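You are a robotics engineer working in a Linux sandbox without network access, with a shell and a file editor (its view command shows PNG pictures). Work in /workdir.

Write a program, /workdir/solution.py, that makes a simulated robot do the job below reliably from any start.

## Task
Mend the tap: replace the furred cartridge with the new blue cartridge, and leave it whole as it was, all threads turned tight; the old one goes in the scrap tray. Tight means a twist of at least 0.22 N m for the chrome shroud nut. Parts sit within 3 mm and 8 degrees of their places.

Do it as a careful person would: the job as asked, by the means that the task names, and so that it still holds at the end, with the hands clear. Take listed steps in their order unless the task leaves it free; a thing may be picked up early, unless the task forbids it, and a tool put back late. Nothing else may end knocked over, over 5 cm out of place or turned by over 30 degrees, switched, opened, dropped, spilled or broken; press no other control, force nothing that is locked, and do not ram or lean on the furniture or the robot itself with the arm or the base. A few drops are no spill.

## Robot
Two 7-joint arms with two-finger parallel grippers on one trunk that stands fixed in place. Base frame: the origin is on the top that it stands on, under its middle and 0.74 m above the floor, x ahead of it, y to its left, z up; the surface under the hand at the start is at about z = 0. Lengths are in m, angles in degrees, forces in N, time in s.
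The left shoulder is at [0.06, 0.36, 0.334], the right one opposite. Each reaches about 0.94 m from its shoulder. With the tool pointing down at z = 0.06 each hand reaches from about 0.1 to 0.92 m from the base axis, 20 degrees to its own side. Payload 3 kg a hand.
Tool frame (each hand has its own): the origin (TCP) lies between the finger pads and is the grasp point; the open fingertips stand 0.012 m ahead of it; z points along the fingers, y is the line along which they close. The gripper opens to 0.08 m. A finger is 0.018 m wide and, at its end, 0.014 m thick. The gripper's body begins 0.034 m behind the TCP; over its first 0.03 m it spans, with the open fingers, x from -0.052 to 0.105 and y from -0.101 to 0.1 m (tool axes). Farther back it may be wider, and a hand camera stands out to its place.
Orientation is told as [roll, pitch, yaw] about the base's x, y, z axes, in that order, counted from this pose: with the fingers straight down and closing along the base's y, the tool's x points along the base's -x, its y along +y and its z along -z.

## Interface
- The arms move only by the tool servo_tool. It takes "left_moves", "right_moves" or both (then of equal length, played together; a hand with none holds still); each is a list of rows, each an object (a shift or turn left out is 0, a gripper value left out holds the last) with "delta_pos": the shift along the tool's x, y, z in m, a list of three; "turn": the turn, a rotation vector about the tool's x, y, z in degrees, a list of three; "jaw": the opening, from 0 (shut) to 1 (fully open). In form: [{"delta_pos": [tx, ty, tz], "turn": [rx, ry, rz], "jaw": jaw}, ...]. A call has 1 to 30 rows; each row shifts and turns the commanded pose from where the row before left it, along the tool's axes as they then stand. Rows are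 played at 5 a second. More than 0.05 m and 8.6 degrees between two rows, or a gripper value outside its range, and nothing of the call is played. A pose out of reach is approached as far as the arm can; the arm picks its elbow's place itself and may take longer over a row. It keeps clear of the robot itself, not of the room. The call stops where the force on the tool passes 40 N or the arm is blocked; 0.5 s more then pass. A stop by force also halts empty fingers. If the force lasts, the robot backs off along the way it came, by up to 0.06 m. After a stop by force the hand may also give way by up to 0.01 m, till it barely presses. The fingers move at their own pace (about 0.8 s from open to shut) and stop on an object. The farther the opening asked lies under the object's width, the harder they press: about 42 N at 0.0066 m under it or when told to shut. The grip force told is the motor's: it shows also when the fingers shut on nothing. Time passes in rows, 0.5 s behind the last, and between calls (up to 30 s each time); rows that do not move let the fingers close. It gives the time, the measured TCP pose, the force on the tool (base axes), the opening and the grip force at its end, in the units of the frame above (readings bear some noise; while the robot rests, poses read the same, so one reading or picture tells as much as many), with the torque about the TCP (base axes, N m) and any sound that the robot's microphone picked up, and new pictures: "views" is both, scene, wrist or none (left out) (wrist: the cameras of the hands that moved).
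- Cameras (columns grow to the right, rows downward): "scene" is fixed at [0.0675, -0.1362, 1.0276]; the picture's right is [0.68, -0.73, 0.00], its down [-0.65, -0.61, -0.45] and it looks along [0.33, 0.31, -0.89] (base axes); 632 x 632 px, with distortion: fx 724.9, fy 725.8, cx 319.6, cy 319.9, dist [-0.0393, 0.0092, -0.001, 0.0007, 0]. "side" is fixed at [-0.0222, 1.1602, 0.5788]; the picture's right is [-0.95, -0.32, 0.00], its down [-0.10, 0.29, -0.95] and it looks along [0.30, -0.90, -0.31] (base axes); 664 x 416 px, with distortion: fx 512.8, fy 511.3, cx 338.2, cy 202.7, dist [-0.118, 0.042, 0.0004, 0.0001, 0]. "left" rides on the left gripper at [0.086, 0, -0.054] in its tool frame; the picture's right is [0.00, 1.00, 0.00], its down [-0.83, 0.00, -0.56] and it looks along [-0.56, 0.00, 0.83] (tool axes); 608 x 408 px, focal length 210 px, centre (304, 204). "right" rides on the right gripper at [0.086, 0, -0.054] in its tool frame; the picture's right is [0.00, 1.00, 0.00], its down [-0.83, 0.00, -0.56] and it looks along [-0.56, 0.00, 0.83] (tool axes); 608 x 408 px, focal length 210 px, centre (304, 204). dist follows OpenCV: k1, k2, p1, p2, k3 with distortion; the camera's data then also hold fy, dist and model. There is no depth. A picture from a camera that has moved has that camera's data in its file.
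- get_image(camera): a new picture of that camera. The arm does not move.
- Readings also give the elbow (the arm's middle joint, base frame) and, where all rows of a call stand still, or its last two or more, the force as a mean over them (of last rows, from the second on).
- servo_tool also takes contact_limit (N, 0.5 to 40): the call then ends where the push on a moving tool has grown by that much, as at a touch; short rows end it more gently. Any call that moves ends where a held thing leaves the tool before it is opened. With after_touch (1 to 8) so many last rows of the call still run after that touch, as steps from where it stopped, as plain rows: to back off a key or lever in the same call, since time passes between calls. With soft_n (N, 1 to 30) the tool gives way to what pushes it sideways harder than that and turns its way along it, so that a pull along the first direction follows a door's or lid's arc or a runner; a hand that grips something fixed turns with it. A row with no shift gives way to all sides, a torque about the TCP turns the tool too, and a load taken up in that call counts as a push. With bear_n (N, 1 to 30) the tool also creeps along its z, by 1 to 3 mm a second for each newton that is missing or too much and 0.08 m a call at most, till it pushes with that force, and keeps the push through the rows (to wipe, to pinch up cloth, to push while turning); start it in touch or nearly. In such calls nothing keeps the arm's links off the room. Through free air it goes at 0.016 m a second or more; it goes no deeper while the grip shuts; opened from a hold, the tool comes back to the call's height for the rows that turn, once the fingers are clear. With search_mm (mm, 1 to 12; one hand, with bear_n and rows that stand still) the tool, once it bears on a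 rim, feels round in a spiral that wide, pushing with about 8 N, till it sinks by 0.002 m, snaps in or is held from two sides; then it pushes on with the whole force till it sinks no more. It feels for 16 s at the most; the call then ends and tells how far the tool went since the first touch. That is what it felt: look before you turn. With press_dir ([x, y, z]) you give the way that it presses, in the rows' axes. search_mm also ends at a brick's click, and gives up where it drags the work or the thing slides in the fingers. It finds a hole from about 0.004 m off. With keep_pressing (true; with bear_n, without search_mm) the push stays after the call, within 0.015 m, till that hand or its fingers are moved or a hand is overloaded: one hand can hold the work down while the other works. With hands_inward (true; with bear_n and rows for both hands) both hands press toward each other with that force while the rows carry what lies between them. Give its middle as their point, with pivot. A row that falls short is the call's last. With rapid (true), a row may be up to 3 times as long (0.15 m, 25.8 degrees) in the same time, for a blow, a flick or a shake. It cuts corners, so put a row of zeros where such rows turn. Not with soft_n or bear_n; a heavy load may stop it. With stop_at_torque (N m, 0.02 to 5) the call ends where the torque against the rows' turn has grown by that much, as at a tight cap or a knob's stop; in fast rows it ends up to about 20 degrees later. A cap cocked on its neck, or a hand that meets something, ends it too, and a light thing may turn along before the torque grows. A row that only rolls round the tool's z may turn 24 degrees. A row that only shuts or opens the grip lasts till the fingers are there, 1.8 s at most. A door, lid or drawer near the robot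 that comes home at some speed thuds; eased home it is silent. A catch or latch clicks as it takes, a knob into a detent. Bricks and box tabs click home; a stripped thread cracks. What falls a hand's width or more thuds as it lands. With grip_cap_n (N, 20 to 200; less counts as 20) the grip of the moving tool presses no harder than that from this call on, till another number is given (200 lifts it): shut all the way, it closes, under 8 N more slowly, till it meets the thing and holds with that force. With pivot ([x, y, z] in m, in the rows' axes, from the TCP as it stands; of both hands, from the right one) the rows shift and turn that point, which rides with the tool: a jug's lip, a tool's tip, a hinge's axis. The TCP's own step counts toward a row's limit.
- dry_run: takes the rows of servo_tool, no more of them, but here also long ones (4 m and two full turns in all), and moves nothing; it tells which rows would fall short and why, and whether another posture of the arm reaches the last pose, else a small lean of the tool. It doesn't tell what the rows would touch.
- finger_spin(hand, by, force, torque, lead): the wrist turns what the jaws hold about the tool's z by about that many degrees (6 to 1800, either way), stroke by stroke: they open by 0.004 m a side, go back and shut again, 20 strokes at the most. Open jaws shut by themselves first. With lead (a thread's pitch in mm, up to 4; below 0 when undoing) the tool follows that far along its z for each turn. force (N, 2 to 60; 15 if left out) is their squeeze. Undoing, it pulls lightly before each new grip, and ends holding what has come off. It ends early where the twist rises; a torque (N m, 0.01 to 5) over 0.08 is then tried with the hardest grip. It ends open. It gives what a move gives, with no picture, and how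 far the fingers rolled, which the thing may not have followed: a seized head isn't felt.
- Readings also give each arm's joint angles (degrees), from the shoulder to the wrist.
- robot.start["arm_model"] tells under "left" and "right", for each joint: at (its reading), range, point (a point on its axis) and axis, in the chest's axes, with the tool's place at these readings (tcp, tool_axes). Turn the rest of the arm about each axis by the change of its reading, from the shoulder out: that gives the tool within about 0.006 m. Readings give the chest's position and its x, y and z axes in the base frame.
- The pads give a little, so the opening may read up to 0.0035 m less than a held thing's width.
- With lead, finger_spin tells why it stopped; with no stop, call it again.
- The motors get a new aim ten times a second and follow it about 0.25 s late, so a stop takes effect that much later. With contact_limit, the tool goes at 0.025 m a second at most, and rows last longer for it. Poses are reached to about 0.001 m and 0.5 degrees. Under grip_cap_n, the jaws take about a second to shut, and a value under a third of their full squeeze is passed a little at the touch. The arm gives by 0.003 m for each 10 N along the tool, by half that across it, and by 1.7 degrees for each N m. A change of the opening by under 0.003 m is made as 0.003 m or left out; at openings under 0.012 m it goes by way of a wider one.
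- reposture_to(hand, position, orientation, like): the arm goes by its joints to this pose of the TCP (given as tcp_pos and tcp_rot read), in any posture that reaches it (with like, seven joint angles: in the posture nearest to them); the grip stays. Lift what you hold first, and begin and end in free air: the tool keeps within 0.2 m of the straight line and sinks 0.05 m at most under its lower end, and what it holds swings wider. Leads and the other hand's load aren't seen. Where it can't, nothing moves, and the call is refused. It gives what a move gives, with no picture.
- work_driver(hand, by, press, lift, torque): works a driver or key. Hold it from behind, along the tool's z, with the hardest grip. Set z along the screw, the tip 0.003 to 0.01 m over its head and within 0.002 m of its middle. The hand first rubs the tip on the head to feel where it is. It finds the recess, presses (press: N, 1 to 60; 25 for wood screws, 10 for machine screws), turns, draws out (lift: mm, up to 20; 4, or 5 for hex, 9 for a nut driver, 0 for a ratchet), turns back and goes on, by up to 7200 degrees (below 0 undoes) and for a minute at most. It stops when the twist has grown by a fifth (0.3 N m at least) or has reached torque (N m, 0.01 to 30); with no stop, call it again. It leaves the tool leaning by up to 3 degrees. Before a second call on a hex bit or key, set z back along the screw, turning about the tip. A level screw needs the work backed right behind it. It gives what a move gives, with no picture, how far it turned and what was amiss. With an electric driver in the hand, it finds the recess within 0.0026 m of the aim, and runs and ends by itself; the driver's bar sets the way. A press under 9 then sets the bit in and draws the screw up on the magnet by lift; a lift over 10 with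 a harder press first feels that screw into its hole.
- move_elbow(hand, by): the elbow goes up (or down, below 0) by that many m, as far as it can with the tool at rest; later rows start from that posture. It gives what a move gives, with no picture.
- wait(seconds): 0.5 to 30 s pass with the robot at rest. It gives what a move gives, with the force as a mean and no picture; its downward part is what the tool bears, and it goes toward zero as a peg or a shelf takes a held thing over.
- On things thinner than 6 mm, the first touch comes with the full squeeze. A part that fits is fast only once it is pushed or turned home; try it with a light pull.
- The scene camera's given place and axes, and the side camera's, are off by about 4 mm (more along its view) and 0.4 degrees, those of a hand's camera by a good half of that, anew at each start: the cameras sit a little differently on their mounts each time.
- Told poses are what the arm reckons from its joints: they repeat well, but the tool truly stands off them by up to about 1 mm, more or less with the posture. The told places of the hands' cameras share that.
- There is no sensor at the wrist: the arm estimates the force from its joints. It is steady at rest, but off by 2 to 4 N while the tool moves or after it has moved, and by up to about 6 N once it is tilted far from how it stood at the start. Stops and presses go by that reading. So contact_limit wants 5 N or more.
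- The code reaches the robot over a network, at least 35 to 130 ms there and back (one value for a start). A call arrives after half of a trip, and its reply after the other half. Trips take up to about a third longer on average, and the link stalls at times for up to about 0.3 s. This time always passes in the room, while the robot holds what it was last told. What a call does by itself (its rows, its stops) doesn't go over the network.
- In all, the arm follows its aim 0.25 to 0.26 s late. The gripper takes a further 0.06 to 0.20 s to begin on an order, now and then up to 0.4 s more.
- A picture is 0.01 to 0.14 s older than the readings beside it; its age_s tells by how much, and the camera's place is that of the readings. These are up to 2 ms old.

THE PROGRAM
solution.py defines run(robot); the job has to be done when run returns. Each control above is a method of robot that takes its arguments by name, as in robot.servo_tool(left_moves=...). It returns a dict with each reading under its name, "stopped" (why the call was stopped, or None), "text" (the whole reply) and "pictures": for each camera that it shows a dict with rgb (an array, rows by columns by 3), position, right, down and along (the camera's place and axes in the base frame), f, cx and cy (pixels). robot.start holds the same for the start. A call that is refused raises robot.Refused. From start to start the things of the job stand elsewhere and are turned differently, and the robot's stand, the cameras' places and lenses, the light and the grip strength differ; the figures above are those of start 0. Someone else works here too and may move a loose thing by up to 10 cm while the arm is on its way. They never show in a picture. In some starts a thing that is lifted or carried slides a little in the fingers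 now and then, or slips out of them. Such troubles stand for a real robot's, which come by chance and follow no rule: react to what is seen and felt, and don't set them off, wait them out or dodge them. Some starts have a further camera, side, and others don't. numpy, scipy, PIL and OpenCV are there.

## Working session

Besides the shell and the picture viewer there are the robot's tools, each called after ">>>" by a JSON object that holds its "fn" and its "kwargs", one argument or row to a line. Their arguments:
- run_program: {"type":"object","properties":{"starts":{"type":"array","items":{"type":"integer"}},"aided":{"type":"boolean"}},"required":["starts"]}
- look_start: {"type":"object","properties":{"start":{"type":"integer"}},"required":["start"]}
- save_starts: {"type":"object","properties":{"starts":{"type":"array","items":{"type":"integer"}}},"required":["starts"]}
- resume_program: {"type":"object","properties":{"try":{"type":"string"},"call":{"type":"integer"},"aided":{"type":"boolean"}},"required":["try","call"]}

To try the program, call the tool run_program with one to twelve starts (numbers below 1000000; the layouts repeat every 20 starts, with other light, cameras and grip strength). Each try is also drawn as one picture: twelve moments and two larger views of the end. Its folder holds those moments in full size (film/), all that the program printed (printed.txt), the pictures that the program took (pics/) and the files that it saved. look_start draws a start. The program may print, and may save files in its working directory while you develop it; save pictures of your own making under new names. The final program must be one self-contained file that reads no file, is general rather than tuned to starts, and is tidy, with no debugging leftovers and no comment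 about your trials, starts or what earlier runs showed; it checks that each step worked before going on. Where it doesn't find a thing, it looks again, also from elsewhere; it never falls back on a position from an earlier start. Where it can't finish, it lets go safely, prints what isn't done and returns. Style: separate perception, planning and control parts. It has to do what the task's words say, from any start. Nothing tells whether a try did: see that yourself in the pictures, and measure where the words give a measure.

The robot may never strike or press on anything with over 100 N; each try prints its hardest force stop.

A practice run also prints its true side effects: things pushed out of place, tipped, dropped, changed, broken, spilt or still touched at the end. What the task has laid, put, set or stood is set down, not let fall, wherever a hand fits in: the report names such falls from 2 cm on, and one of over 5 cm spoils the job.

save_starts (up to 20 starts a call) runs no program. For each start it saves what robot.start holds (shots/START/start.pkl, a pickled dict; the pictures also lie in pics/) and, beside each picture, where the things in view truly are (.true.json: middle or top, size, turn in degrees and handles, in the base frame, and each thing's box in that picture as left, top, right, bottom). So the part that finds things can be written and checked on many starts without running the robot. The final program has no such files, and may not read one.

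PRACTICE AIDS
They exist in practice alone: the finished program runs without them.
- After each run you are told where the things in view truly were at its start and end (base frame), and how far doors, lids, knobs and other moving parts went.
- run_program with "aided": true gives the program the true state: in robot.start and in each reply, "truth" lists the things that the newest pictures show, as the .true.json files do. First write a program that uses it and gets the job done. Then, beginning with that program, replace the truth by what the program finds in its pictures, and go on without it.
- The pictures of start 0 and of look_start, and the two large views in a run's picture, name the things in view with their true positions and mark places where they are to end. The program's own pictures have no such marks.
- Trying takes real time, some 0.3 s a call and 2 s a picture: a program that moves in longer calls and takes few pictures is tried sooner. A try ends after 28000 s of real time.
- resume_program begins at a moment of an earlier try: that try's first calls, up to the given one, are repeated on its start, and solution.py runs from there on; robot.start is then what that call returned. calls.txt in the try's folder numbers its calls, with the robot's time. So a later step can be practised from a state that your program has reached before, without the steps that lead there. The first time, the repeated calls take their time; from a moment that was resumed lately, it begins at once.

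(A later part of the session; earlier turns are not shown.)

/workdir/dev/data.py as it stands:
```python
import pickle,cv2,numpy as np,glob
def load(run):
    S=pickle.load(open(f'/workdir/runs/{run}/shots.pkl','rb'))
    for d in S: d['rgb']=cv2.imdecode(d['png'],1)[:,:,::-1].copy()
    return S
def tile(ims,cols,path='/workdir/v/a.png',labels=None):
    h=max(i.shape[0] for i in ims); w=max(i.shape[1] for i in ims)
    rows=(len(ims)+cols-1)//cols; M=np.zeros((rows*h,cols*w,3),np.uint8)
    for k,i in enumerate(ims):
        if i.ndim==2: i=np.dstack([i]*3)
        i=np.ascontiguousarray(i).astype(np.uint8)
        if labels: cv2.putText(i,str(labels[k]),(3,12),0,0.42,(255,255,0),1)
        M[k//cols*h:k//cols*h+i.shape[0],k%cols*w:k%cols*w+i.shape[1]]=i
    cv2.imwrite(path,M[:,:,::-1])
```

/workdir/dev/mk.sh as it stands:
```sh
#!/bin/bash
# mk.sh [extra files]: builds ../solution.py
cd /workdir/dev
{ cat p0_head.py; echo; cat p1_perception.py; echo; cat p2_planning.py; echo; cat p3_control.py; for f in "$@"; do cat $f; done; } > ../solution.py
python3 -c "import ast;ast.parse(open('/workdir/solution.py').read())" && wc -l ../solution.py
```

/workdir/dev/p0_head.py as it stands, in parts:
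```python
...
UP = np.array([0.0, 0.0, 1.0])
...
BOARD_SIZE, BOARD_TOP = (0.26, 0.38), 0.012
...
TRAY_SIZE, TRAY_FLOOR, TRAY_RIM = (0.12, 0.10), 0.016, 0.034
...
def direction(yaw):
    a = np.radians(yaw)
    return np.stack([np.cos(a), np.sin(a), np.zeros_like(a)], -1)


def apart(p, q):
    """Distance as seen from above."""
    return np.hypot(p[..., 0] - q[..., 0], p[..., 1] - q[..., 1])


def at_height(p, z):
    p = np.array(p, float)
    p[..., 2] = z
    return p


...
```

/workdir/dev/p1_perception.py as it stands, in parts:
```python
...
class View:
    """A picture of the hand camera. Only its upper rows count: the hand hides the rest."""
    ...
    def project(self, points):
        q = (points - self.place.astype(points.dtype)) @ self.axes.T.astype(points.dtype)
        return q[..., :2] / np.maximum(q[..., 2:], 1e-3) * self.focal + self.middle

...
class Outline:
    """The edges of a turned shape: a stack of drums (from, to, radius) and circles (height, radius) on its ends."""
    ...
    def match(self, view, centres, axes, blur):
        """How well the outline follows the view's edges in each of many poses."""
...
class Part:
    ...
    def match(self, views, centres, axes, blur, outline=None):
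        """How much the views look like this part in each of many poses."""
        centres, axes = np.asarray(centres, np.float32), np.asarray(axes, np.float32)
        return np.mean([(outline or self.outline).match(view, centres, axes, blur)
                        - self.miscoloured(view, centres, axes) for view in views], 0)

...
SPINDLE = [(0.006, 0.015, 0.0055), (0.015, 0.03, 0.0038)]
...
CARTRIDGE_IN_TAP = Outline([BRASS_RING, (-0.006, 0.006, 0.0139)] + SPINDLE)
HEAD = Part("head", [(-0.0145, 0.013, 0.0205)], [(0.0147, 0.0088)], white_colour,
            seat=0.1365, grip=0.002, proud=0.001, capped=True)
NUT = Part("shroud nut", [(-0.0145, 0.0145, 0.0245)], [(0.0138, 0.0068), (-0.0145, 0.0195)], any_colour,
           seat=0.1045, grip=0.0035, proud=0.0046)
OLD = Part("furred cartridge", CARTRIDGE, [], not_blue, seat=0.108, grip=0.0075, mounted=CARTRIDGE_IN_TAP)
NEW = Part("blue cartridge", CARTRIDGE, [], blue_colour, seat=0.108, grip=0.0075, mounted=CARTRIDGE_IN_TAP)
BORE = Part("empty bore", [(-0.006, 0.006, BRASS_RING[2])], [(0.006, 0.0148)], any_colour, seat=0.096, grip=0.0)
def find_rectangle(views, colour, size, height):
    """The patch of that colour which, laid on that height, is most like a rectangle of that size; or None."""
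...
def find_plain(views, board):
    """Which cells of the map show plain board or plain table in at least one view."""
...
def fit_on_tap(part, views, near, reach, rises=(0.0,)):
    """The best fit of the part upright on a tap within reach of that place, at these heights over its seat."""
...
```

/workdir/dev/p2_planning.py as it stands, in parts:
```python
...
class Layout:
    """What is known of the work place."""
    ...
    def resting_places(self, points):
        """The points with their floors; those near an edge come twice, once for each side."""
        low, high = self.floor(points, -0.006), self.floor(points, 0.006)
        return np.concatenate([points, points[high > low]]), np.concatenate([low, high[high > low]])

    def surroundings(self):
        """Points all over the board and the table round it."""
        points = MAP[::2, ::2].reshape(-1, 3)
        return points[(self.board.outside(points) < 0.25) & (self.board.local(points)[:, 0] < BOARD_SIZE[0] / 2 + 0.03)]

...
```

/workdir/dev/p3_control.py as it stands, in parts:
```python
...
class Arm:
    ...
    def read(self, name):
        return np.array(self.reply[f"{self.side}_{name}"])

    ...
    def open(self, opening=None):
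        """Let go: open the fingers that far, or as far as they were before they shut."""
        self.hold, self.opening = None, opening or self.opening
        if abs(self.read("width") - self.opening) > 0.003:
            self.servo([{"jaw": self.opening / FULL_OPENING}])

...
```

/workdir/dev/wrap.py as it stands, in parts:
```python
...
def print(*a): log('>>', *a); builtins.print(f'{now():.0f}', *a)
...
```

>>> {"fn": "run_program", "kwargs": {
  "starts": [0],
  "aided": true
}}

```text
start 0: the program ran to its end; ended at 49 s after 33 calls; force stops 0; side effects: none; picture: runs/021_start0/film.png
truly, at the start (base frame, m): blue cartridge middle [0.259, 0.135, 0.042], turned -175.0 degrees; chrome shroud nut middle [0.385, -0.03, 0.104], turned -90.0 degrees; white tap head middle [0.385, -0.03, 0.137], turned -90.0 degrees; scrap top [0.403, 0.132, 0.016], turned 150.0 degrees; pillar tap leaflet middle [0.613, 0.029, 0.133], turned -92.0 degrees; yellow t-shirt middle [0.437, -0.295, 0.022], its own corners (two of the hem, then the upper outer ends) [[0.386, -0.318, 0.003], [0.441, -0.289, 0.002], [0.469, -0.357, 0.001], [0.393, -0.18, 0.002]], the middle of its top edge [0.482, -0.26, 0.002], 22% lying open; east sash window middle [1.015, -0.05, 0.552], slid to 0.0 (shut 0.0, open 0.45); scrap tray middle [0.403, 0.132, 0.023], turned 150.0 degrees
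truly, at the end (base frame, m): blue cartridge middle [0.259, 0.135, 0.042], turned -175.0 degrees; chrome shroud nut middle [0.385, -0.03, 0.104], turned -90.0 degrees; white tap head middle [0.385, -0.03, 0.137], turned -90.0 degrees; scrap top [0.403, 0.132, 0.016], turned 150.0 degrees; pillar tap leaflet middle [0.613, 0.029, 0.133], turned -92.0 degrees; pillar tap body middle [0.357, -0.03, 0.057], turned -90.0 degrees; scrap tray middle [0.403, 0.132, 0.023], turned 150.0 degrees; tap parts board middle [0.355, 0.065, 0.006], turned -90.0 degrees
truly, parts that move: east sash window slides from 0 (shut) to 450 (open) mm: 0 at the start, 0 to 0 on the way, 0 at the end
~~~~~~^^^^^
  File "solution.py", line 1078, in make_ready
    pose, views = self.lookout.locate(part)
                  ~~~~~~~~~~~~~~~~~~~^^^^^^
  File "solution.py", line 980, in locate
    for guess in fit_loose(part, views, *self.layout.resting_places(self.layout.surroundings()), 4):
                 ~~~~~~~~~^^^^^^^^^^^^^^^^^^^^^^^^^^^^^^^^^^^^^^^^^^^^^^^^^^^^^^^^^^^^^^^^^^^^^^^^^
  File "solution.py", line 1332, in g
    t = time.process_time(); r = f(*a, **k); s = fmt(r, *a)
                                                 ~~~^^^^^^^
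  File "solution.py", line 1340, in <lambda>
    spy('fit_loose', lambda r, part, *a: ('examine' not in CTX[-1] or part.name in CTX[-1] or r[0].score > 0.25) and err(part, r[0]) + ' next ' + str([(round(x.lean), round(x.score, 2)) for x in r[1:]]))
                                                           ~~~^^^^
IndexError: list index out of range
```

```bash
cd /workdir/dev; sed -i "s/'examine' not in CTX\[-1\] or/not CTX or 'examine' not in CTX[-1] or/" wrap.py; ./mk.sh wrap.py; head -8 ../runs/021_start0/log.txt | cut -c1-200; wc -l p*.py
```

```text
1373 ../solution.py
  19.5   find_rectangle survey tray err [0.4 1.8] 0 
  19.5   fit_on_tap survey head at [386.5 -32.8 136.5] lean 0 score 0.37 err [ 1.5 -2.8 -0.5] tilt 0 
  36.8  calibrate get_bearings [ 2.3  0.8  2.1  2.9  0.3 -0.2] err [-0.1 -0.6] 
  36.8  lobe_yaw get_bearings 23.0 true -90.0 
  49.4  find_rectangle survey tray err [-1.6 -0.1] 0 
  49.4 Traceback (most recent call last):
  File "solution.py", line 1370, in run
    F[0].mend()
  103 p0_head.py
  322 p1_perception.py
  291 p2_planning.py
  572 p3_control.py
    1 per.py
 1289 total
```

>>> {"fn": "run_program", "kwargs": {
  "starts": [0],
  "aided": true
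}}

```text
start 0: the program ran to its end; ended at 866 s after 474 calls; force stops 0; side effects: none; picture: runs/022_start0/film.png
truly, at the start (base frame, m): blue cartridge middle [0.259, 0.135, 0.042], turned -175.0 degrees; chrome shroud nut middle [0.385, -0.03, 0.104], turned -90.0 degrees; white tap head middle [0.385, -0.03, 0.137], turned -90.0 degrees; scrap top [0.403, 0.132, 0.016], turned 150.0 degrees; pillar tap leaflet middle [0.613, 0.029, 0.133], turned -92.0 degrees; yellow t-shirt middle [0.437, -0.295, 0.022], its own corners (two of the hem, then the upper outer ends) [[0.386, -0.318, 0.003], [0.441, -0.289, 0.002], [0.469, -0.357, 0.001], [0.393, -0.18, 0.002]], the middle of its top edge [0.482, -0.26, 0.002], 22% lying open; east sash window middle [1.015, -0.05, 0.552], slid to 0.0 (shut 0.0, open 0.45); scrap tray middle [0.403, 0.132, 0.023], turned 150.0 degrees
truly, at the end (base frame, m): blue cartridge middle [0.385, -0.032, 0.108], turned 163.0 degrees; chrome shroud nut middle [0.385, -0.032, 0.104], turned -4.0 degrees; white tap head middle [0.385, -0.032, 0.137], turned -91.0 degrees; furred cartridge middle [0.402, 0.131, 0.046], turned -81.0 degrees; scrap top [0.403, 0.131, 0.016], turned 150.0 degrees; scrap tray middle [0.403, 0.131, 0.023], turned 150.0 degrees; pillar tap leaflet middle [0.613, 0.029, 0.133], turned -92.0 degrees; tap parts board middle [0.355, 0.064, 0.006], turned -90.0 degrees; pillar tap body middle [0.357, -0.032, 0.057], turned -90.0 degrees
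truly, parts that move: east sash window slides from 0 (shut) to 450 (open) mm: 0 at the start, 0 to 0 on the way, 0 at the end
361 Trying again: the shroud nut slipped out of the fingers.
435 Trying again: the shroud nut can't be taken where it is.
518 Trying again: the shroud nut isn't to be found.
866 The tap is mended.
```

```bash
cd /workdir; grep -v "roll(-3)" runs/022_start0/log.txt | cut -c1-170 | awk '$1<600' | grep -v "roll(\|shut_on(shr"
```

```text
  19.5   find_rectangle survey tray err [-0.9  2.5] 0 
  19.5   fit_on_tap survey head at [386.4 -32.8 136.5] lean 0 score 0.37 err [ 1.4 -2.8 -0.5] tilt 0 
  37.0  calibrate get_bearings [2.2 0.8 1.9 2.9 0.  0.2] err [-0.1 -0.7] 
  37.0  lobe_yaw get_bearings 23.0 true -90.0 
  49.2  find_rectangle survey tray err [-2.  0.] 1 
  49.2 fit_loose  blue cartridge at [257.9 134.2  42. ] lean 0 score 0.45 err [-1.1 -0.8 -0. ] tilt 0 next [(0, 0.45), (90, 0.17), (90, 0.09)] [6.8s]
  65.1  fit_loose examine furred cartridge at [258.7 134.1  42. ] lean 0 score 0.35 next [(90, 0.21), (90, 0.16)] 
  65.1  fit_loose examine blue cartridge at [258.7 134.1  42. ] lean 0 score 0.56 err [-0.3 -0.9 -0. ] tilt 0 next [(0, 0.56), (90, 0.17)] 
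  65.1 take_off(head)
  78.9   find_rectangle survey tray err [-1.9 -0. ] 1 
  78.9   fit_again survey blue cartridge at [257.8 134.   42. ] lean 0 score 0.44 err [-1.2 -1.  -0. ] tilt 0 
  89.3   fit_on_tap sight_tap head at [384.5 -30.6 136.5] lean 0 score 0.59 err [-0.5 -0.6 -0.5] tilt 0 
  89.3  take_from_tap(head,.)
  99.7   shut_on(head) -> . <[384.9 -30.8 138.7] y90 t0> w 41.9 F [-0.7  0.9  0.2] Tz 0.08
  99.7   note [384.4 -31.1 175.2] ['heard: pop']
 102.9  set_down(<[197.  -32.   16.5] y15 t0>)
 110.9   feel_down(0.0165,0.0140) -> True <[197.1 -32.5  16.3] y15 t0> w 41.9 F [ 2.2 -1.8 -0.5] Tz -0.02
 113.5    fit_again confirm head at [197.3 -33.3  14.5] lean 0 score 0.61 err [-0.7 -1.3 -0.5] tilt 0 
 113.5    fit_again confirm head at [197.3 -33.3  14.5] lean 0 score 0.61 err [-0.7 -1.3 -0.5] tilt 0 
 113.5 take_off(shroud nut)
 126.2   find_rectangle survey tray err [-2.6 -0.5] -0 
 126.2   fit_again survey blue cartridge at [257.9 134.1  42. ] lean 0 score 0.44 err [-1.1 -0.9 -0. ] tilt 0 
 126.2   fit_again survey head at [197.4 -33.9  14.5] lean 0 score 0.63 err [-0.6 -1.9 -0.5] tilt 0 
 136.4   fit_on_tap sight_tap shroud nut at [385.1 -31.2 104.5] lean 0 score 0.35 err [ 0.1 -1.2  0.5] tilt 0 
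 136.4  take_from_tap(shroud nut,.)
 144.6   unscrew()
 216.6  set_down(<[188.  67.  18.] y180 t0>)
 225.8   feel_down(0.0180,0.0140) -> True <[188.1  67.   20.2] y180 t-0> w 49.9 F [ 0.2  0.2 -1.1] Tz -0.09
 228.3    fit_again confirm shroud nut at [189.   66.7  14.5] lean 0 score 0.44 err [-1.  -0.3 -0.5] tilt 0 
 228.3    fit_again confirm shroud nut at [189.   66.7  14.5] lean 0 score 0.44 err [-1.  -0.3 -0.5] tilt 0 
 228.3 scrap()
 242.4   find_rectangle survey tray err [-2.3  0.4] -0 
 242.4   fit_again survey blue cartridge at [258.4 133.1  42. ] lean 0 score 0.43 err [-0.6 -0.9 -0. ] tilt 0 
 242.4   fit_again survey head at [197.2 -34.   14.5] lean 0 score 0.64 err [-0.8 -2.  -0.5] tilt 0 
 242.4   fit_again survey shroud nut at [188.4  65.6  14.5] lean 0 score 0.47 err [-1.6 -1.4 -0.5] tilt 0 
 253.1   fit_on_tap sight_tap furred cartridge at [385.1 -33.1 108. ] lean 0 score 0.41 err [-0.9 -1.1  0. ] tilt 0 
 253.1  take_from_tap(furred cartridge,.)
 262.7   shut_on(furred cartridge) -> . <[385.  -33.3 115. ] y90 t0> w 26.6 F [ 0.2 -1.2  1.6] Tz -0.02
 269.2   find_rectangle sight_tray tray err [-1.2 -1.6] -0 
 269.2  set_down(<[401.8 129.4  53.5] y100 t0>)
 275.6   feel_down(0.0535,0.0140) -> True <[402.  129.9  53.2] y100 t-0> w 26.6 F [ 0.8  0.  -0.4] Tz 0.04
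 278.3    fit_again confirm furred cartridge at [401.6 130.2  46. ] lean 0 score 0.51 err [-0.4 -0.8  0. ] tilt 0 
 278.3    fit_again confirm furred cartridge at [401.6 130.2  46. ] lean 0 score 0.51 err [-0.4 -0.8  0. ] tilt 0 
 278.3 put_on(blue cartridge)
 289.1   fit_on_tap sight_tap bore 0.48 err [-1.  -0.9] 
 297.8   fit_loose examine furred cartridge at [259.  133.5  42. ] lean 0 score 0.37 err [-143.     2.5   -4. ] tilt 0 next [(90, 0.17), (90, 0.17)] 
 297.8   fit_loose examine blue cartridge at [259.  133.5  42. ] lean 0 score 0.58 err [-0.  -0.5 -0. ] tilt 0 next [(0, 0.58), (90, 0.16)] 
 297.8  take_loose(blue cartridge,.,.,<[259.  133.5  49.5] y113 t0>)
 302.5    fit_again confirm blue cartridge at [258.9 133.4  42. ] lean 0 score 0.55 err [-0.1 -0.6 -0. ] tilt 0 
 302.5    fit_again confirm blue cartridge at [258.9 133.5  42. ] lean 0 score 0.57 err [-0.1 -0.5 -0. ] tilt 0 
 307.2   shut_on(blue cartridge) -> . <[259.3 133.8  50. ] y113 t-0> w 26.6 F [ 0.7 -0.4 -0.1] Tz 0.07
 308.9  seat(90.1556)
 317.3   feel_down(0.1160,0.0040) -> True <[384.7 -32.2 115.9] y90 t-0> w 26.6 F [ 1.7 -0.4  0.8] Tz -0.08
 327.0   feel_down(0.1260,0.0050) -> True <[384.6 -33.1 126.4] y90 t-0> w 20.5 F [-0.2 -1.6  1.4] Tz 0.06
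 327.0  touch_top() -> 0.0004 <[384.6 -33.1 126.4] y90 t-0> w 20.5 F [-0.2 -1.6  1.4] Tz 0.06
 327.0 put_on(shroud nut)
 337.8   fit_on_tap sight_tap blue cartridge at [385.2 -32.2 108. ] lean 0 score 0.43 err [ 0.2 -0.2  0. ] tilt 0 
 346.3   fit_loose examine shroud nut at [189.6  66.5  14.5] lean 0 score 0.47 err [-0.4 -0.5 -0.5] tilt 0 next [(180, 0.21), (180, 0.2)] 
 346.3  take_loose(shroud nut,.,.,<[189.6  66.5  18. ] y168 t0>)
 353.9    fit_again confirm shroud nut at [189.4  66.3  14.5] lean 0 score 0.46 err [-0.6 -0.7 -0.5] tilt 0 
 353.9    fit_again confirm shroud nut at [189.6  66.4  14.5] lean 0 score 0.46 err [-0.4 -0.6 -0.5] tilt 0 
 360.2  seat(90.2284)
 360.2   note [189.9  65.7 122. ] ['stopped in row 3 (right hand): the held thing left the tool; the commanded pose is now the measured one']
 361.4 >> Trying again: the shroud nut slipped out of the fingers.
 361.4 recover()
 365.1 put_on(shroud nut)
 374.8   fit_on_tap sight_tap blue cartridge at [384.9 -32.3 108. ] lean 0 score 0.45 err [-0.1 -0.3  0. ] tilt 0 
 383.7   fit_on_tap fell_on_tap shroud nut at [384.8 -32.7 107.6] lean 0 score 0.24 err [ 190.8 -101.7   92.6] tilt 0 
 396.0   find_rectangle survey tray err [-2.1  0.1] 1 
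 396.0   fit_again survey head at [197.3 -34.   14.5] lean 0 score 0.63 err [-0.7 -2.  -0.5] tilt 0 
 396.0   fit_again survey furred cartridge at [400.8 130.2  46. ] lean 0 score 0.43 err [-1.2 -0.8  0. ] tilt 0 
 396.0  fit_loose put_on shroud nut at [198.4 -34.9  14.5] lean 180 score 0.36 err [   4.4 -103.9   -0.5] tilt 0 next [(180, 0.36), (90, 0.31), (90, 0.3)] [11.7s]
 416.4   fit_loose examine head at [197.3 -33.2  14.5] lean 0 score 0.66 err [-0.7 -1.2 -0.5] tilt 0 next [(180, 0.39), (90, 0.24)] 
 416.4   fit_loose examine shroud nut at [197.8 -33.4  14.5] lean 180 score 0.31 err [   3.8 -102.4   -0.5] tilt 0 next [(180, 0.31), (0, 0.23)] 
 424.8   fit_loose examine head at [197.3 -33.1  14.5] lean 0 score 0.66 err [-0.7 -1.1 -0.5] tilt 0 next [(180, 0.39), (90, 0.23)] 
 424.8   fit_loose examine shroud nut at [197.7 -33.2  14.5] lean 180 score 0.31 err [   3.7 -102.2   -0.5] tilt 0 next [(180, 0.31), (0, 0.23)] 
 434.8   fit_loose examine shroud nut at [310.9   5.1  36.5] lean 90 score 0.24 err [116.9 -63.9  21.5] tilt 0 next [(90, 0.23), (90, 0.22)] 
 434.8   fit_askew examine shroud nut at [310.3   5.   28.5] lean 75 score 0.35 err [116.3 -64.   13.5] tilt 0 
 434.8  rearrange(shroud nut,.,.)
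 434.8 >> Trying again: the shroud nut can't be taken where it is.
 434.8 recover()
 438.7 put_on(shroud nut)
 448.2   fit_on_tap sight_tap blue cartridge at [385.  -32.1 108. ] lean 0 score 0.47 err [-0.  -0.1  0. ] tilt 0 
 456.9   fit_loose examine shroud nut at [317.3  -1.9  36.5] lean 90 score 0.26 err [123.3 -70.9  21.5] tilt 0 next [(90, 0.25), (90, 0.24)] 
 470.5   find_rectangle survey tray err [-1.9  0.4] 1 
 470.5   fit_again survey head at [197.5 -33.9  14.5] lean 0 score 0.62 err [-0.5 -1.9 -0.5] tilt 0 
 470.5   fit_again survey furred cartridge at [400.5 130.1  46. ] lean 0 score 0.40 err [-1.5 -0.9  0. ] tilt 0 
 470.5  fit_loose put_on shroud nut at [199.7 -34.8  14.5] lean 180 score 0.33 err [   5.7 -103.8   -0.5] tilt 0 next [(90, 0.31), (90, 0.27), (90, 0.27)] [10.8s]
 490.1   fit_loose examine head at [197.4 -33.4  14.5] lean 0 score 0.67 err [-0.6 -1.4 -0.5] tilt 0 next [(180, 0.42), (90, 0.25)] 
 490.1   fit_loose examine shroud nut at [197.6 -33.8  14.5] lean 180 score 0.31 err [   3.6 -102.8   -0.5] tilt 0 next [(0, 0.24), (90, 0.21)] 
 500.0   fit_loose examine shroud nut at [334.3   0.1  36.5] lean 90 score 0.24 err [140.3 -68.9  21.5] tilt 0 next [(90, 0.24), (90, 0.23)] 
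 500.0   fit_loose examine furred cartridge at [330.7   6.6  45.9] lean 90 score 0.25 err [ -71.3 -124.4   -0.1] tilt 0 next [(90, 0.22), (90, 0.22)] 
 508.8   fit_loose examine shroud nut at [344.4   2.3  56.5] lean 90 score 0.23 err [150.4 -66.7  41.5] tilt 0 next [(90, 0.23), (90, 0.22)] 
 517.8   fit_loose examine shroud nut at [352.8   1.6  56.5] lean 90 score 0.25 err [158.8 -67.4  41.5] tilt 0 next [(90, 0.24), (90, 0.22)] 
 517.8 >> Trying again: the shroud nut isn't to be found.
 517.8 recover()
 521.4 put_on(shroud nut)
 530.2   fit_on_tap sight_tap blue cartridge at [385.1 -31.9 108. ] lean 0 score 0.43 err [0.1 0.1 0. ] tilt 0 
 539.1   fit_on_tap fell_on_tap shroud nut at [385.8 -33.4 106.9] lean 0 score 0.22 err [ 191.8 -102.4   91.9] tilt 0 
 551.4   find_rectangle survey tray err [-2.1  0.3] 0 
 551.4   fit_again survey head at [197.2 -34.1  14.5] lean 0 score 0.63 err [-0.8 -2.1 -0.5] tilt 0 
 551.4   fit_again survey furred cartridge at [400.9 129.8  46. ] lean 0 score 0.39 err [-1.1 -1.2  0. ] tilt 0 
 551.4  fit_loose put_on shroud nut at [197.9 -34.6  14.5] lean 180 score 0.35 err [   3.9 -103.6   -0.5] tilt 0 next [(180, 0.35), (180, 0.32), (90, 0.27)] [10.3s]
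 571.1   fit_loose examine head at [197.4 -33.1  14.5] lean 0 score 0.67 err [-0.6 -1.1 -0.5] tilt 0 next [(180, 0.42), (90, 0.22)] 
 571.1   fit_loose examine shroud nut at [197.6 -33.4  14.5] lean 180 score 0.32 err [   3.6 -102.4   -0.5] tilt 0 next [(180, 0.32), (0, 0.23)] 
 579.5   fit_loose examine head at [197.2 -33.3  14.5] lean 0 score 0.67 err [-0.8 -1.3 -0.5] tilt 0 next [(180, 0.42), (90, 0.23)] 
 579.5   fit_loose examine shroud nut at [197.5 -33.6  14.5] lean 180 score 0.33 err [   3.5 -102.6   -0.5] tilt 0 next [(180, 0.33), (0, 0.22)] 
 588.4   fit_loose examine shroud nut at [193.6  67.8  14.5] lean 0 score 0.49 err [-0.4 -1.2 -0.5] tilt 0 next [(180, 0.26), (90, 0.19)] 
 588.4  take_loose(shroud nut,.,.,<[193.6  67.8  18. ] y168 t0>)
 594.9    fit_again confirm shroud nut at [193.7  67.6  14.5] lean 0 score 0.51 err [-0.3 -1.4 -0.5] tilt 0 
 594.9    fit_again confirm shroud nut at [193.7  67.7  14.5] lean 0 score 0.49 err [-0.3 -1.3 -0.5] tilt 0 
```

View /workdir/runs/022_start0/film.png

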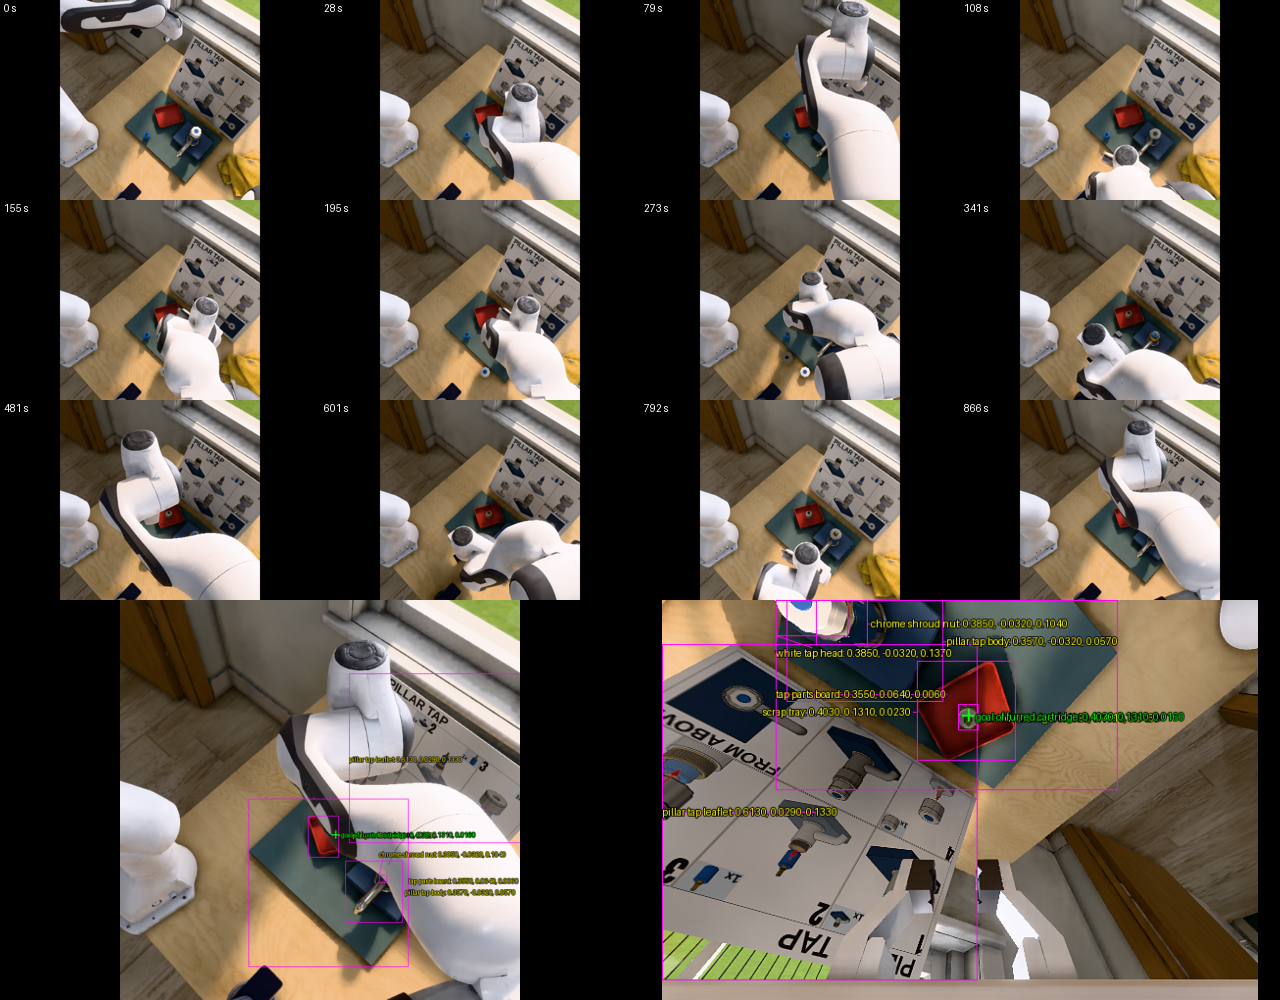

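```bash
cd /workdir; cut -c1-150 runs/022_start0/log.txt | awk '$1>600 || ($1>144 && $1<217)' | grep -v "survey\|examine\|confirm\|roll(1[0-9][0-9]\.\|roll(-180) \|shut_on(shr" | sed 's/  */ /g'
```

```text
 144.6 unscrew()
 146.9 roll(180,0.0008) -> True <[385.1 -30. 108.7] y181 t-0> w 49.6 F [ 1.1 4. -0.3] Tz 0.01
 157.7 roll(180,0.0008) -> True <[384.9 -30.4 110.4] y180 t-0> w 49.6 F [ 1.5 3.8 -1.7] Tz -0.04
 168.3 roll(180,0.0008) -> True <[384.4 -30.4 112. ] y180 t-0> w 49.6 F [-2.9 3.1 -2.8] Tz -0.12
 178.8 roll(180,0.0008) -> True <[384. -30.7 112.8] y180 t-0> w 49.6 F [-3.5 5.5 -2.5] Tz -0.05
 189.5 roll(180,0.0008) -> True <[384. -31. 113.9] y180 t-0> w 49.6 F [-3. 4.8 -0.7] Tz -0.03
 200.2 roll(180,0.0008) -> True <[383.3 -31.3 114.3] y180 t-0> w 49.6 F [-9.5 1.6 2.3] Tz -0.08
 210.8 roll(180,0.0008) -> True <[384.2 -31.6 114.6] y180 t-0> w 49.6 F [-4.6 1.3 -0.5] Tz -0.02
 216.6 set_down(<[188. 67. 18.] y180 t0>)
 601.5 seat(90.2609)
 612.4 feel_down(0.1115,0.0040) -> True <[385.2 -31.7 111.3] y90 t0> w 48.3 F [ 6.5 1.1 -10.1] Tz -0.11
 623.0 feel_down(0.1310,0.0050) -> True <[385.6 -31.9 135.8] y90 t-0> w 20.2 F [0.1 0. 0.7] Tz 0.08
 623.0 touch_top() -> 0.0048 <[385.6 -31.9 135.8] y90 t-0> w 20.2 F [0.1 0. 0.7] Tz 0.08
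 623.0 tighten()
 633.8 fit_on_tap sight_tap shroud nut at [385.6 -31.6 104.5] lean 0 score 0.23 err [ 0.6 0.4 -4.5] tilt 0 
 643.5 fit_on_tap sight_tap shroud nut at [385.2 -32.7 104.5] lean 0 score 0.31 err [ 0.2 -0.7 -4.5] tilt 0 
 653.2 fit_on_tap sight_tap shroud nut at [384.9 -32.1 104.5] lean 0 score 0.25 err [-0.1 -0.1 -4.5] tilt 0 
 672.5 roll(-180,-0.0015,6.0000) -> True <[386.3 -31.9 108.7] y0 t-0> w 48.3 F [2.8 1.7 1.6] Tz -0.13
 687.7 roll(-180,-0.0015,6.0000) -> True <[385.7 -31.8 107.7] y0 t-0> w 48.3 F [3.4 0.1 1.7] Tz -0.13
 700.7 roll(-180,-0.0015,6.0000) -> True <[385.6 -32. 106.7] y-0 t-0> w 48.3 F [ 2.8 -0.7 3.5] Tz -0.01
 713.6 roll(-180,-0.0015,6.0000) -> True <[385.7 -31.9 105.9] y0 t-0> w 48.3 F [2.1 0.2 2.6] Tz 0.04
 727.2 roll(-180,-0.0015,6.0000) -> True <[385.1 -31.9 105.2] y0 t-0> w 48.3 F [-2.7 -0.3 4.5] Tz 0.02
 742.6 roll(-180,-0.0015,6.0000) -> True <[385.8 -32.2 104.6] y0 t-0> w 48.3 F [ 2.6 -0.4 5.2] Tz -0.07
 748.9 note [384.2 -32. 105.8] ['stopped in row 3 (right hand): the torque grew by the amount asked; the commanded pose is now the measured one']
 750.1 roll(-180,-0.0015,6.0000) -> False <[384.2 -32. 105.8] y170 t0> w 48.3 F [-1.9 -2. -1.4] Tz -0.15
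 750.9 roll(-3) -> True <[384.2 -32. 105.7] y169 t0> w 48.3 F [-0.2 0.2 -0.9] Tz 0.16
 751.6 roll(-3) -> True <[384.2 -31.9 105.7] y166 t0> w 48.3 F [-3.1 -3.9 2.7] Tz 0.59
 752.4 roll(-3) -> True <[384.3 -31.9 105.7] y163 t0> w 48.3 F [-2.1 -2. 3.3] Tz 0.73
 753.2 roll(-3) -> True <[384.3 -31.8 105.7] y161 t0> w 48.3 F [-1. -3.9 3.2] Tz 1.03
 753.2 wring(-0.0500) -> True <[384.3 -31.8 105.7] y161 t0> w 48.3 F [-1. -3.9 3.2] Tz 1.03
 764.5 feel_down(0.1310,0.0050) -> True <[384.2 -31.3 131.2] y91 t0> w 19.8 F [1.9 0.1 0. ] Tz -0.12
 764.5 touch_top() -> 0.0002 <[384.2 -31.3 131.2] y91 t0> w 19.8 F [1.9 0.1 0. ] Tz -0.12
 764.5 put_on(head)
 775.3 fit_on_tap sight_tap shroud nut at [385. -33.2 104.5] lean 0 score 0.32 err [ 0. -1.2 0.5] tilt 0 
 783.7 take_loose(head,.,.,<[197.3 -33.3 16.5] y12 t0>)
 797.8 shut_on(head) -> . <[197.5 -33.8 16.7] y12 t0> w 41.9 F [ 0.8 0.6 -0.6] Tz -0.09
 799.5 lobe_yaw put_on 39.0 true -165.0 
 799.5 seat(86.2031)
 808.9 feel_down(0.1397,0.0040) -> True <[385.5 -32.7 140. ] y86 t-0> w 41.9 F [0.6 0.7 0.3] Tz -0.03
 817.9 feel_down(0.1630,0.0050) -> True <[384.8 -33.7 163.9] y90 t-0> w 19.8 F [ 2.5 -1. -0.1] Tz 0.06
 817.9 touch_top() -> 0.0009 <[384.8 -33.7 163.9] y90 t-0> w 19.8 F [ 2.5 -1. -0.1] Tz 0.06
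 817.9 press_head()
 823.1 feel_down(0.1630,0.0050) -> True <[384.8 -32.5 163.8] y91 t0> w 19.8 F [ 0.7 0.3 -0.5] Tz -0.17
 823.1 touch_top() -> 0.0008 <[384.8 -32.5 163.8] y91 t0> w 19.8 F [ 0.7 0.3 -0.5] Tz -0.17
 826.0 note [385.1 -32.7 162.6] ['heard: snap']
 828.3 look_over()
 840.2 fit_on_tap sight_tap head at [384.9 -32.7 136.5] lean 0 score 0.61 err [-0.1 -0.7 -0.5] tilt 0 
 865.9 >> The tap is mended.
 865.9 pictures 101 cpu 79
```

```bash
cd /workdir/dev; cat > off.py <<'EOF'
from data import *
exec(open('/workdir/dev/p0_head.py').read()+open('/workdir/dev/p1_perception.py').read()+open('/workdir/dev/p2_planning.py').read())
import time,itertools
np.set_printoptions(precision=2,suppress=True,linewidth=200)
NAMES={HEAD:'white tap head',NUT:'chrome shroud nut',OLD:'furred cartridge',NEW:'blue cartridge'}
def groups(run,key,n):
    S=load(run); G=[]
    for tag,g in itertools.groupby(S,key=lambda d:d['tag']):
        g=list(g)
        if key in tag.split('/')[-1]:
            for i in range(0,len(g)-n+1,n):
                T={}
                for d in g[i:i+n]: T.update(d['truth'])
                G.append(([View(d,S[-1]['mount']) for d in g[i:i+n]],T,g[i]['t'],tag))
    return G
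def layout_of(V,T):
    b=find_rectangle(V,board_colour,BOARD_SIZE,BOARD_TOP); t=find_rectangle(V,tray_colour,TRAY_SIZE,0.03)
    x=T['pillar tap body']; tap=at_height(np.array(x['centre'])+0.0275*direction(x['yaw']+90.),0)
    return Layout(b,t,tap,find_plain(V,b),[BORE,OLD])
def crop(v,p,r=40,k=3):
    u,w=np.rint(v.project(np.array(p,float))).astype(int); im=np.pad(v.rgb,((r,r),(r,r),(0,0)))
    u=np.clip(u,0,607); w=np.clip(w,0,407)
    return cv2.resize(im[w:w+2*r,u:u+2*r],None,fx=k,fy=k,interpolation=cv2.INTER_CUBIC).clip(0,255)
EOF
cat > t5.py <<'EOF'
from off import *
G=groups('022_start0','survey',3); ims=[]
for V,T,t,tag in G[5:8]:
    L=layout_of(V,T); c=np.array(T[NAMES[NUT]]['centre'])
    P,Fl=L.resting_places(L.surroundings()); near=apart(P,c)<0.005
    o=[]
    for blur in(0.9,1.3,2.0):
        for ol in(NUT.sketch,NUT.outline):
            s=NUT.match(V,at_height(P,Fl+0.0145),UP,blur,ol); o.append((blur,round(float(s[near].max()),2),int((s>s[near].max()).sum())))
    print(t,len(P),o)
    ims+=[crop(v,c,20,6) for v in V]
G=groups('022_start0','sight_tap',2)
for V,T,t,tag in G[1:2]+G[7:8]+G[10:11]: ims+=[crop(v,[.385,-.032,.11],60,2) for v in V]
tile(ims,5)
EOF
python3 t5.py
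```

```text
387.5 13976 [(0.9, 0.32, 1), (0.9, 0.32, 1), (1.3, 0.33, 1), (1.3, 0.33, 1), (2.0, 0.35, 2), (2.0, 0.34, 2)]
462.2 13973 [(0.9, 0.36, 0), (0.9, 0.36, 0), (1.3, 0.38, 0), (1.3, 0.38, 0), (2.0, 0.4, 0), (2.0, 0.4, 0)]
542.8 13973 [(0.9, 0.35, 0), (0.9, 0.36, 0), (1.3, 0.37, 0), (1.3, 0.38, 0), (2.0, 0.39, 1), (2.0, 0.4, 0)]
```

View /workdir/v/a.png

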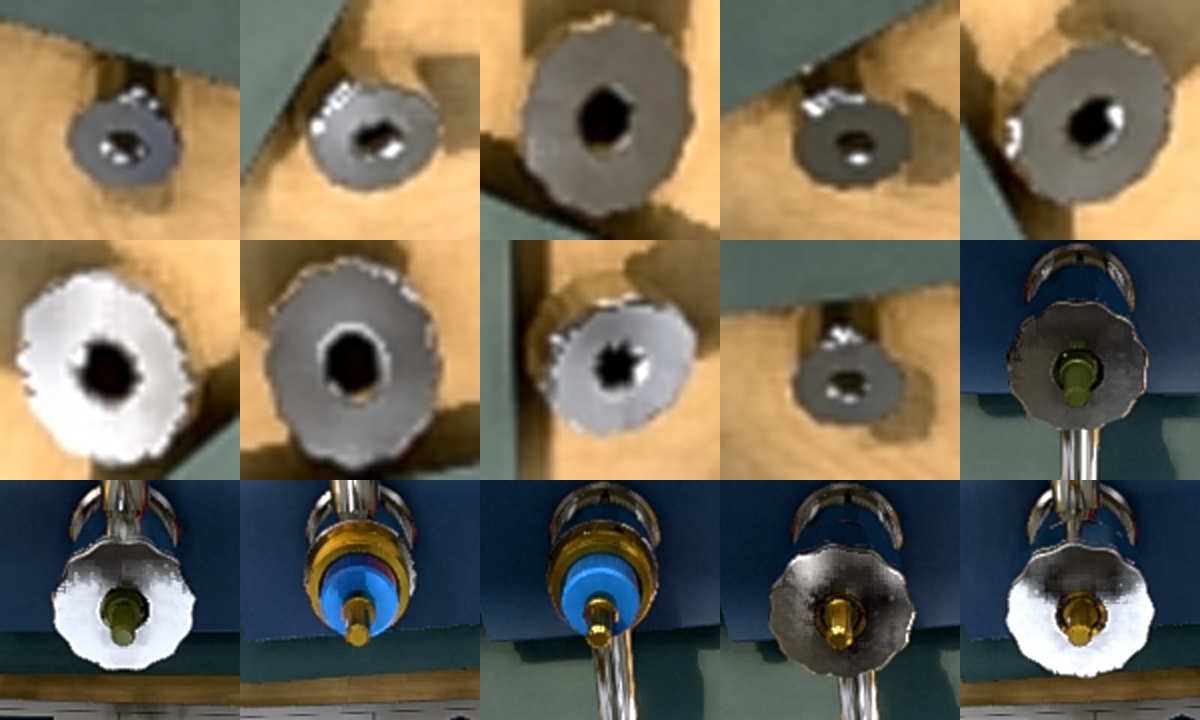

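```bash
cd /workdir/dev; cat > t6.py <<'EOF'
from off import *
G=groups('022_start0','sight_tap',2)+groups('022_start0','fell_on_tap',2)
O=[NUT.outline,Outline([(0.0135,0.0145,0.0245)],[(0.0138,0.0068)]),Outline([(0.0135,0.0145,0.0241)],[(0.0142,0.0072)]),Outline([(0.0135,0.0145,0.0245)],[(0.0142,0.0076)])]
C=[CARTRIDGE_IN_TAP,Outline([(-0.006,0.006,0.0139)]+SPINDLE)]
for V,T,t,tag in G:
    tap=np.array([.385,-.032,0]); on=[p for p in(HEAD,NUT,OLD,NEW) if NAMES[p] in T and apart(np.array(T[NAMES[p]]['centre']),tap)<0.005]
    s=[]
    for o in O: NUT.mounted=o; f=fit_on_tap(NUT,V,tap,0.008,np.arange(0,0.028,0.002)); s.append(f'{f.score:.2f}@{f.centre[2]*1000:.0f}')
    for p in(OLD,NEW):
        for o in C: p.mounted=o; f=fit_on_tap(p,V,tap,0.008,np.arange(0,0.028,0.002)); s.append(f'{p.name[:4]} {f.score:.2f}@{f.centre[2]*1000:.0f}')
    for p in(HEAD,BORE): f=fit_on_tap(p,V,tap,0.008,np.arange(0,0.028,0.002) if p is HEAD else [0]); s.append(f'{p.name[:4]} {f.score:.2f}')
    print(round(t),(on[0].name[:6],T[NAMES[on[0]]]['centre'][2]) if on else 'bore',*s)
EOF
python3 t6.py
```

```text
82 ('head', 0.137) 0.27@128 0.27@128 0.31@129 0.26@128 furr 0.16@134 furr 0.14@133 blue -0.01@131 blue -0.04@132 head 0.59 empt 0.16
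130 ('shroud', 0.104) 0.35@104 0.41@105 0.42@104 0.42@104 furr 0.13@119 furr 0.13@119 blue -0.23@119 blue -0.23@119 head -0.13 empt 0.11
246 ('furred', 0.108) 0.22@105 0.22@103 0.21@99 0.20@101 furr 0.41@108 furr 0.47@107 blue 0.05@108 blue 0.11@107 head -0.31 empt 0.37
282 bore 0.19@99 0.17@102 0.18@102 0.20@102 furr 0.34@103 furr 0.24@101 blue -0.02@103 blue -0.12@101 head -0.13 empt 0.48
331 ('blue c', 0.108) 0.23@108 0.22@106 0.20@106 0.19@106 furr 0.22@104 furr 0.30@106 blue 0.44@107 blue 0.55@106 head -0.17 empt 0.44
368 ('blue c', 0.108) 0.24@107 0.22@105 0.21@103 0.20@108 furr 0.24@108 furr 0.34@106 blue 0.45@108 blue 0.55@106 head -0.27 empt 0.47
442 ('blue c', 0.108) 0.21@104 0.21@104 0.21@103 0.21@107 furr 0.30@107 furr 0.38@106 blue 0.48@107 blue 0.56@107 head -0.15 empt 0.46
524 ('blue c', 0.108) 0.22@107 0.21@106 0.21@106 0.19@106 furr 0.24@107 furr 0.32@106 blue 0.44@107 blue 0.54@106 head -0.33 empt 0.44
627 ('shroud', 0.109) 0.34@109 0.41@109 0.40@109 0.40@109 furr 0.18@107 furr 0.20@107 blue -0.18@107 blue -0.16@107 head -0.09 empt 0.14
636 ('shroud', 0.109) 0.40@109 0.52@109 0.52@109 0.56@109 furr 0.16@110 furr 0.17@100 blue -0.20@110 blue -0.19@100 head -0.22 empt 0.16
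646 ('shroud', 0.109) 0.36@109 0.44@109 0.43@109 0.44@109 furr 0.19@109 furr 0.20@108 blue -0.17@109 blue -0.16@108 head -0.16 empt 0.15
769 ('shroud', 0.104) 0.32@105 0.39@105 0.40@105 0.41@105 furr 0.18@105 furr 0.19@110 blue -0.17@108 blue -0.14@109 head -0.25 empt 0.14
833 ('head', 0.137) 0.27@128 0.27@128 0.28@129 0.26@128 furr 0.15@133 furr 0.15@126 blue -0.00@135 blue -0.07@132 head 0.61 empt 0.15
377 ('blue c', 0.108) 0.24@108 0.23@105 0.21@104 0.22@108 furr 0.26@108 furr 0.33@106 blue 0.47@108 blue 0.54@106 head -0.34 empt 0.49
532 ('blue c', 0.108) 0.22@107 0.21@102 0.21@100 0.20@101 furr 0.24@107 furr 0.33@106 blue 0.44@107 blue 0.53@106 head -0.30 empt 0.45
```

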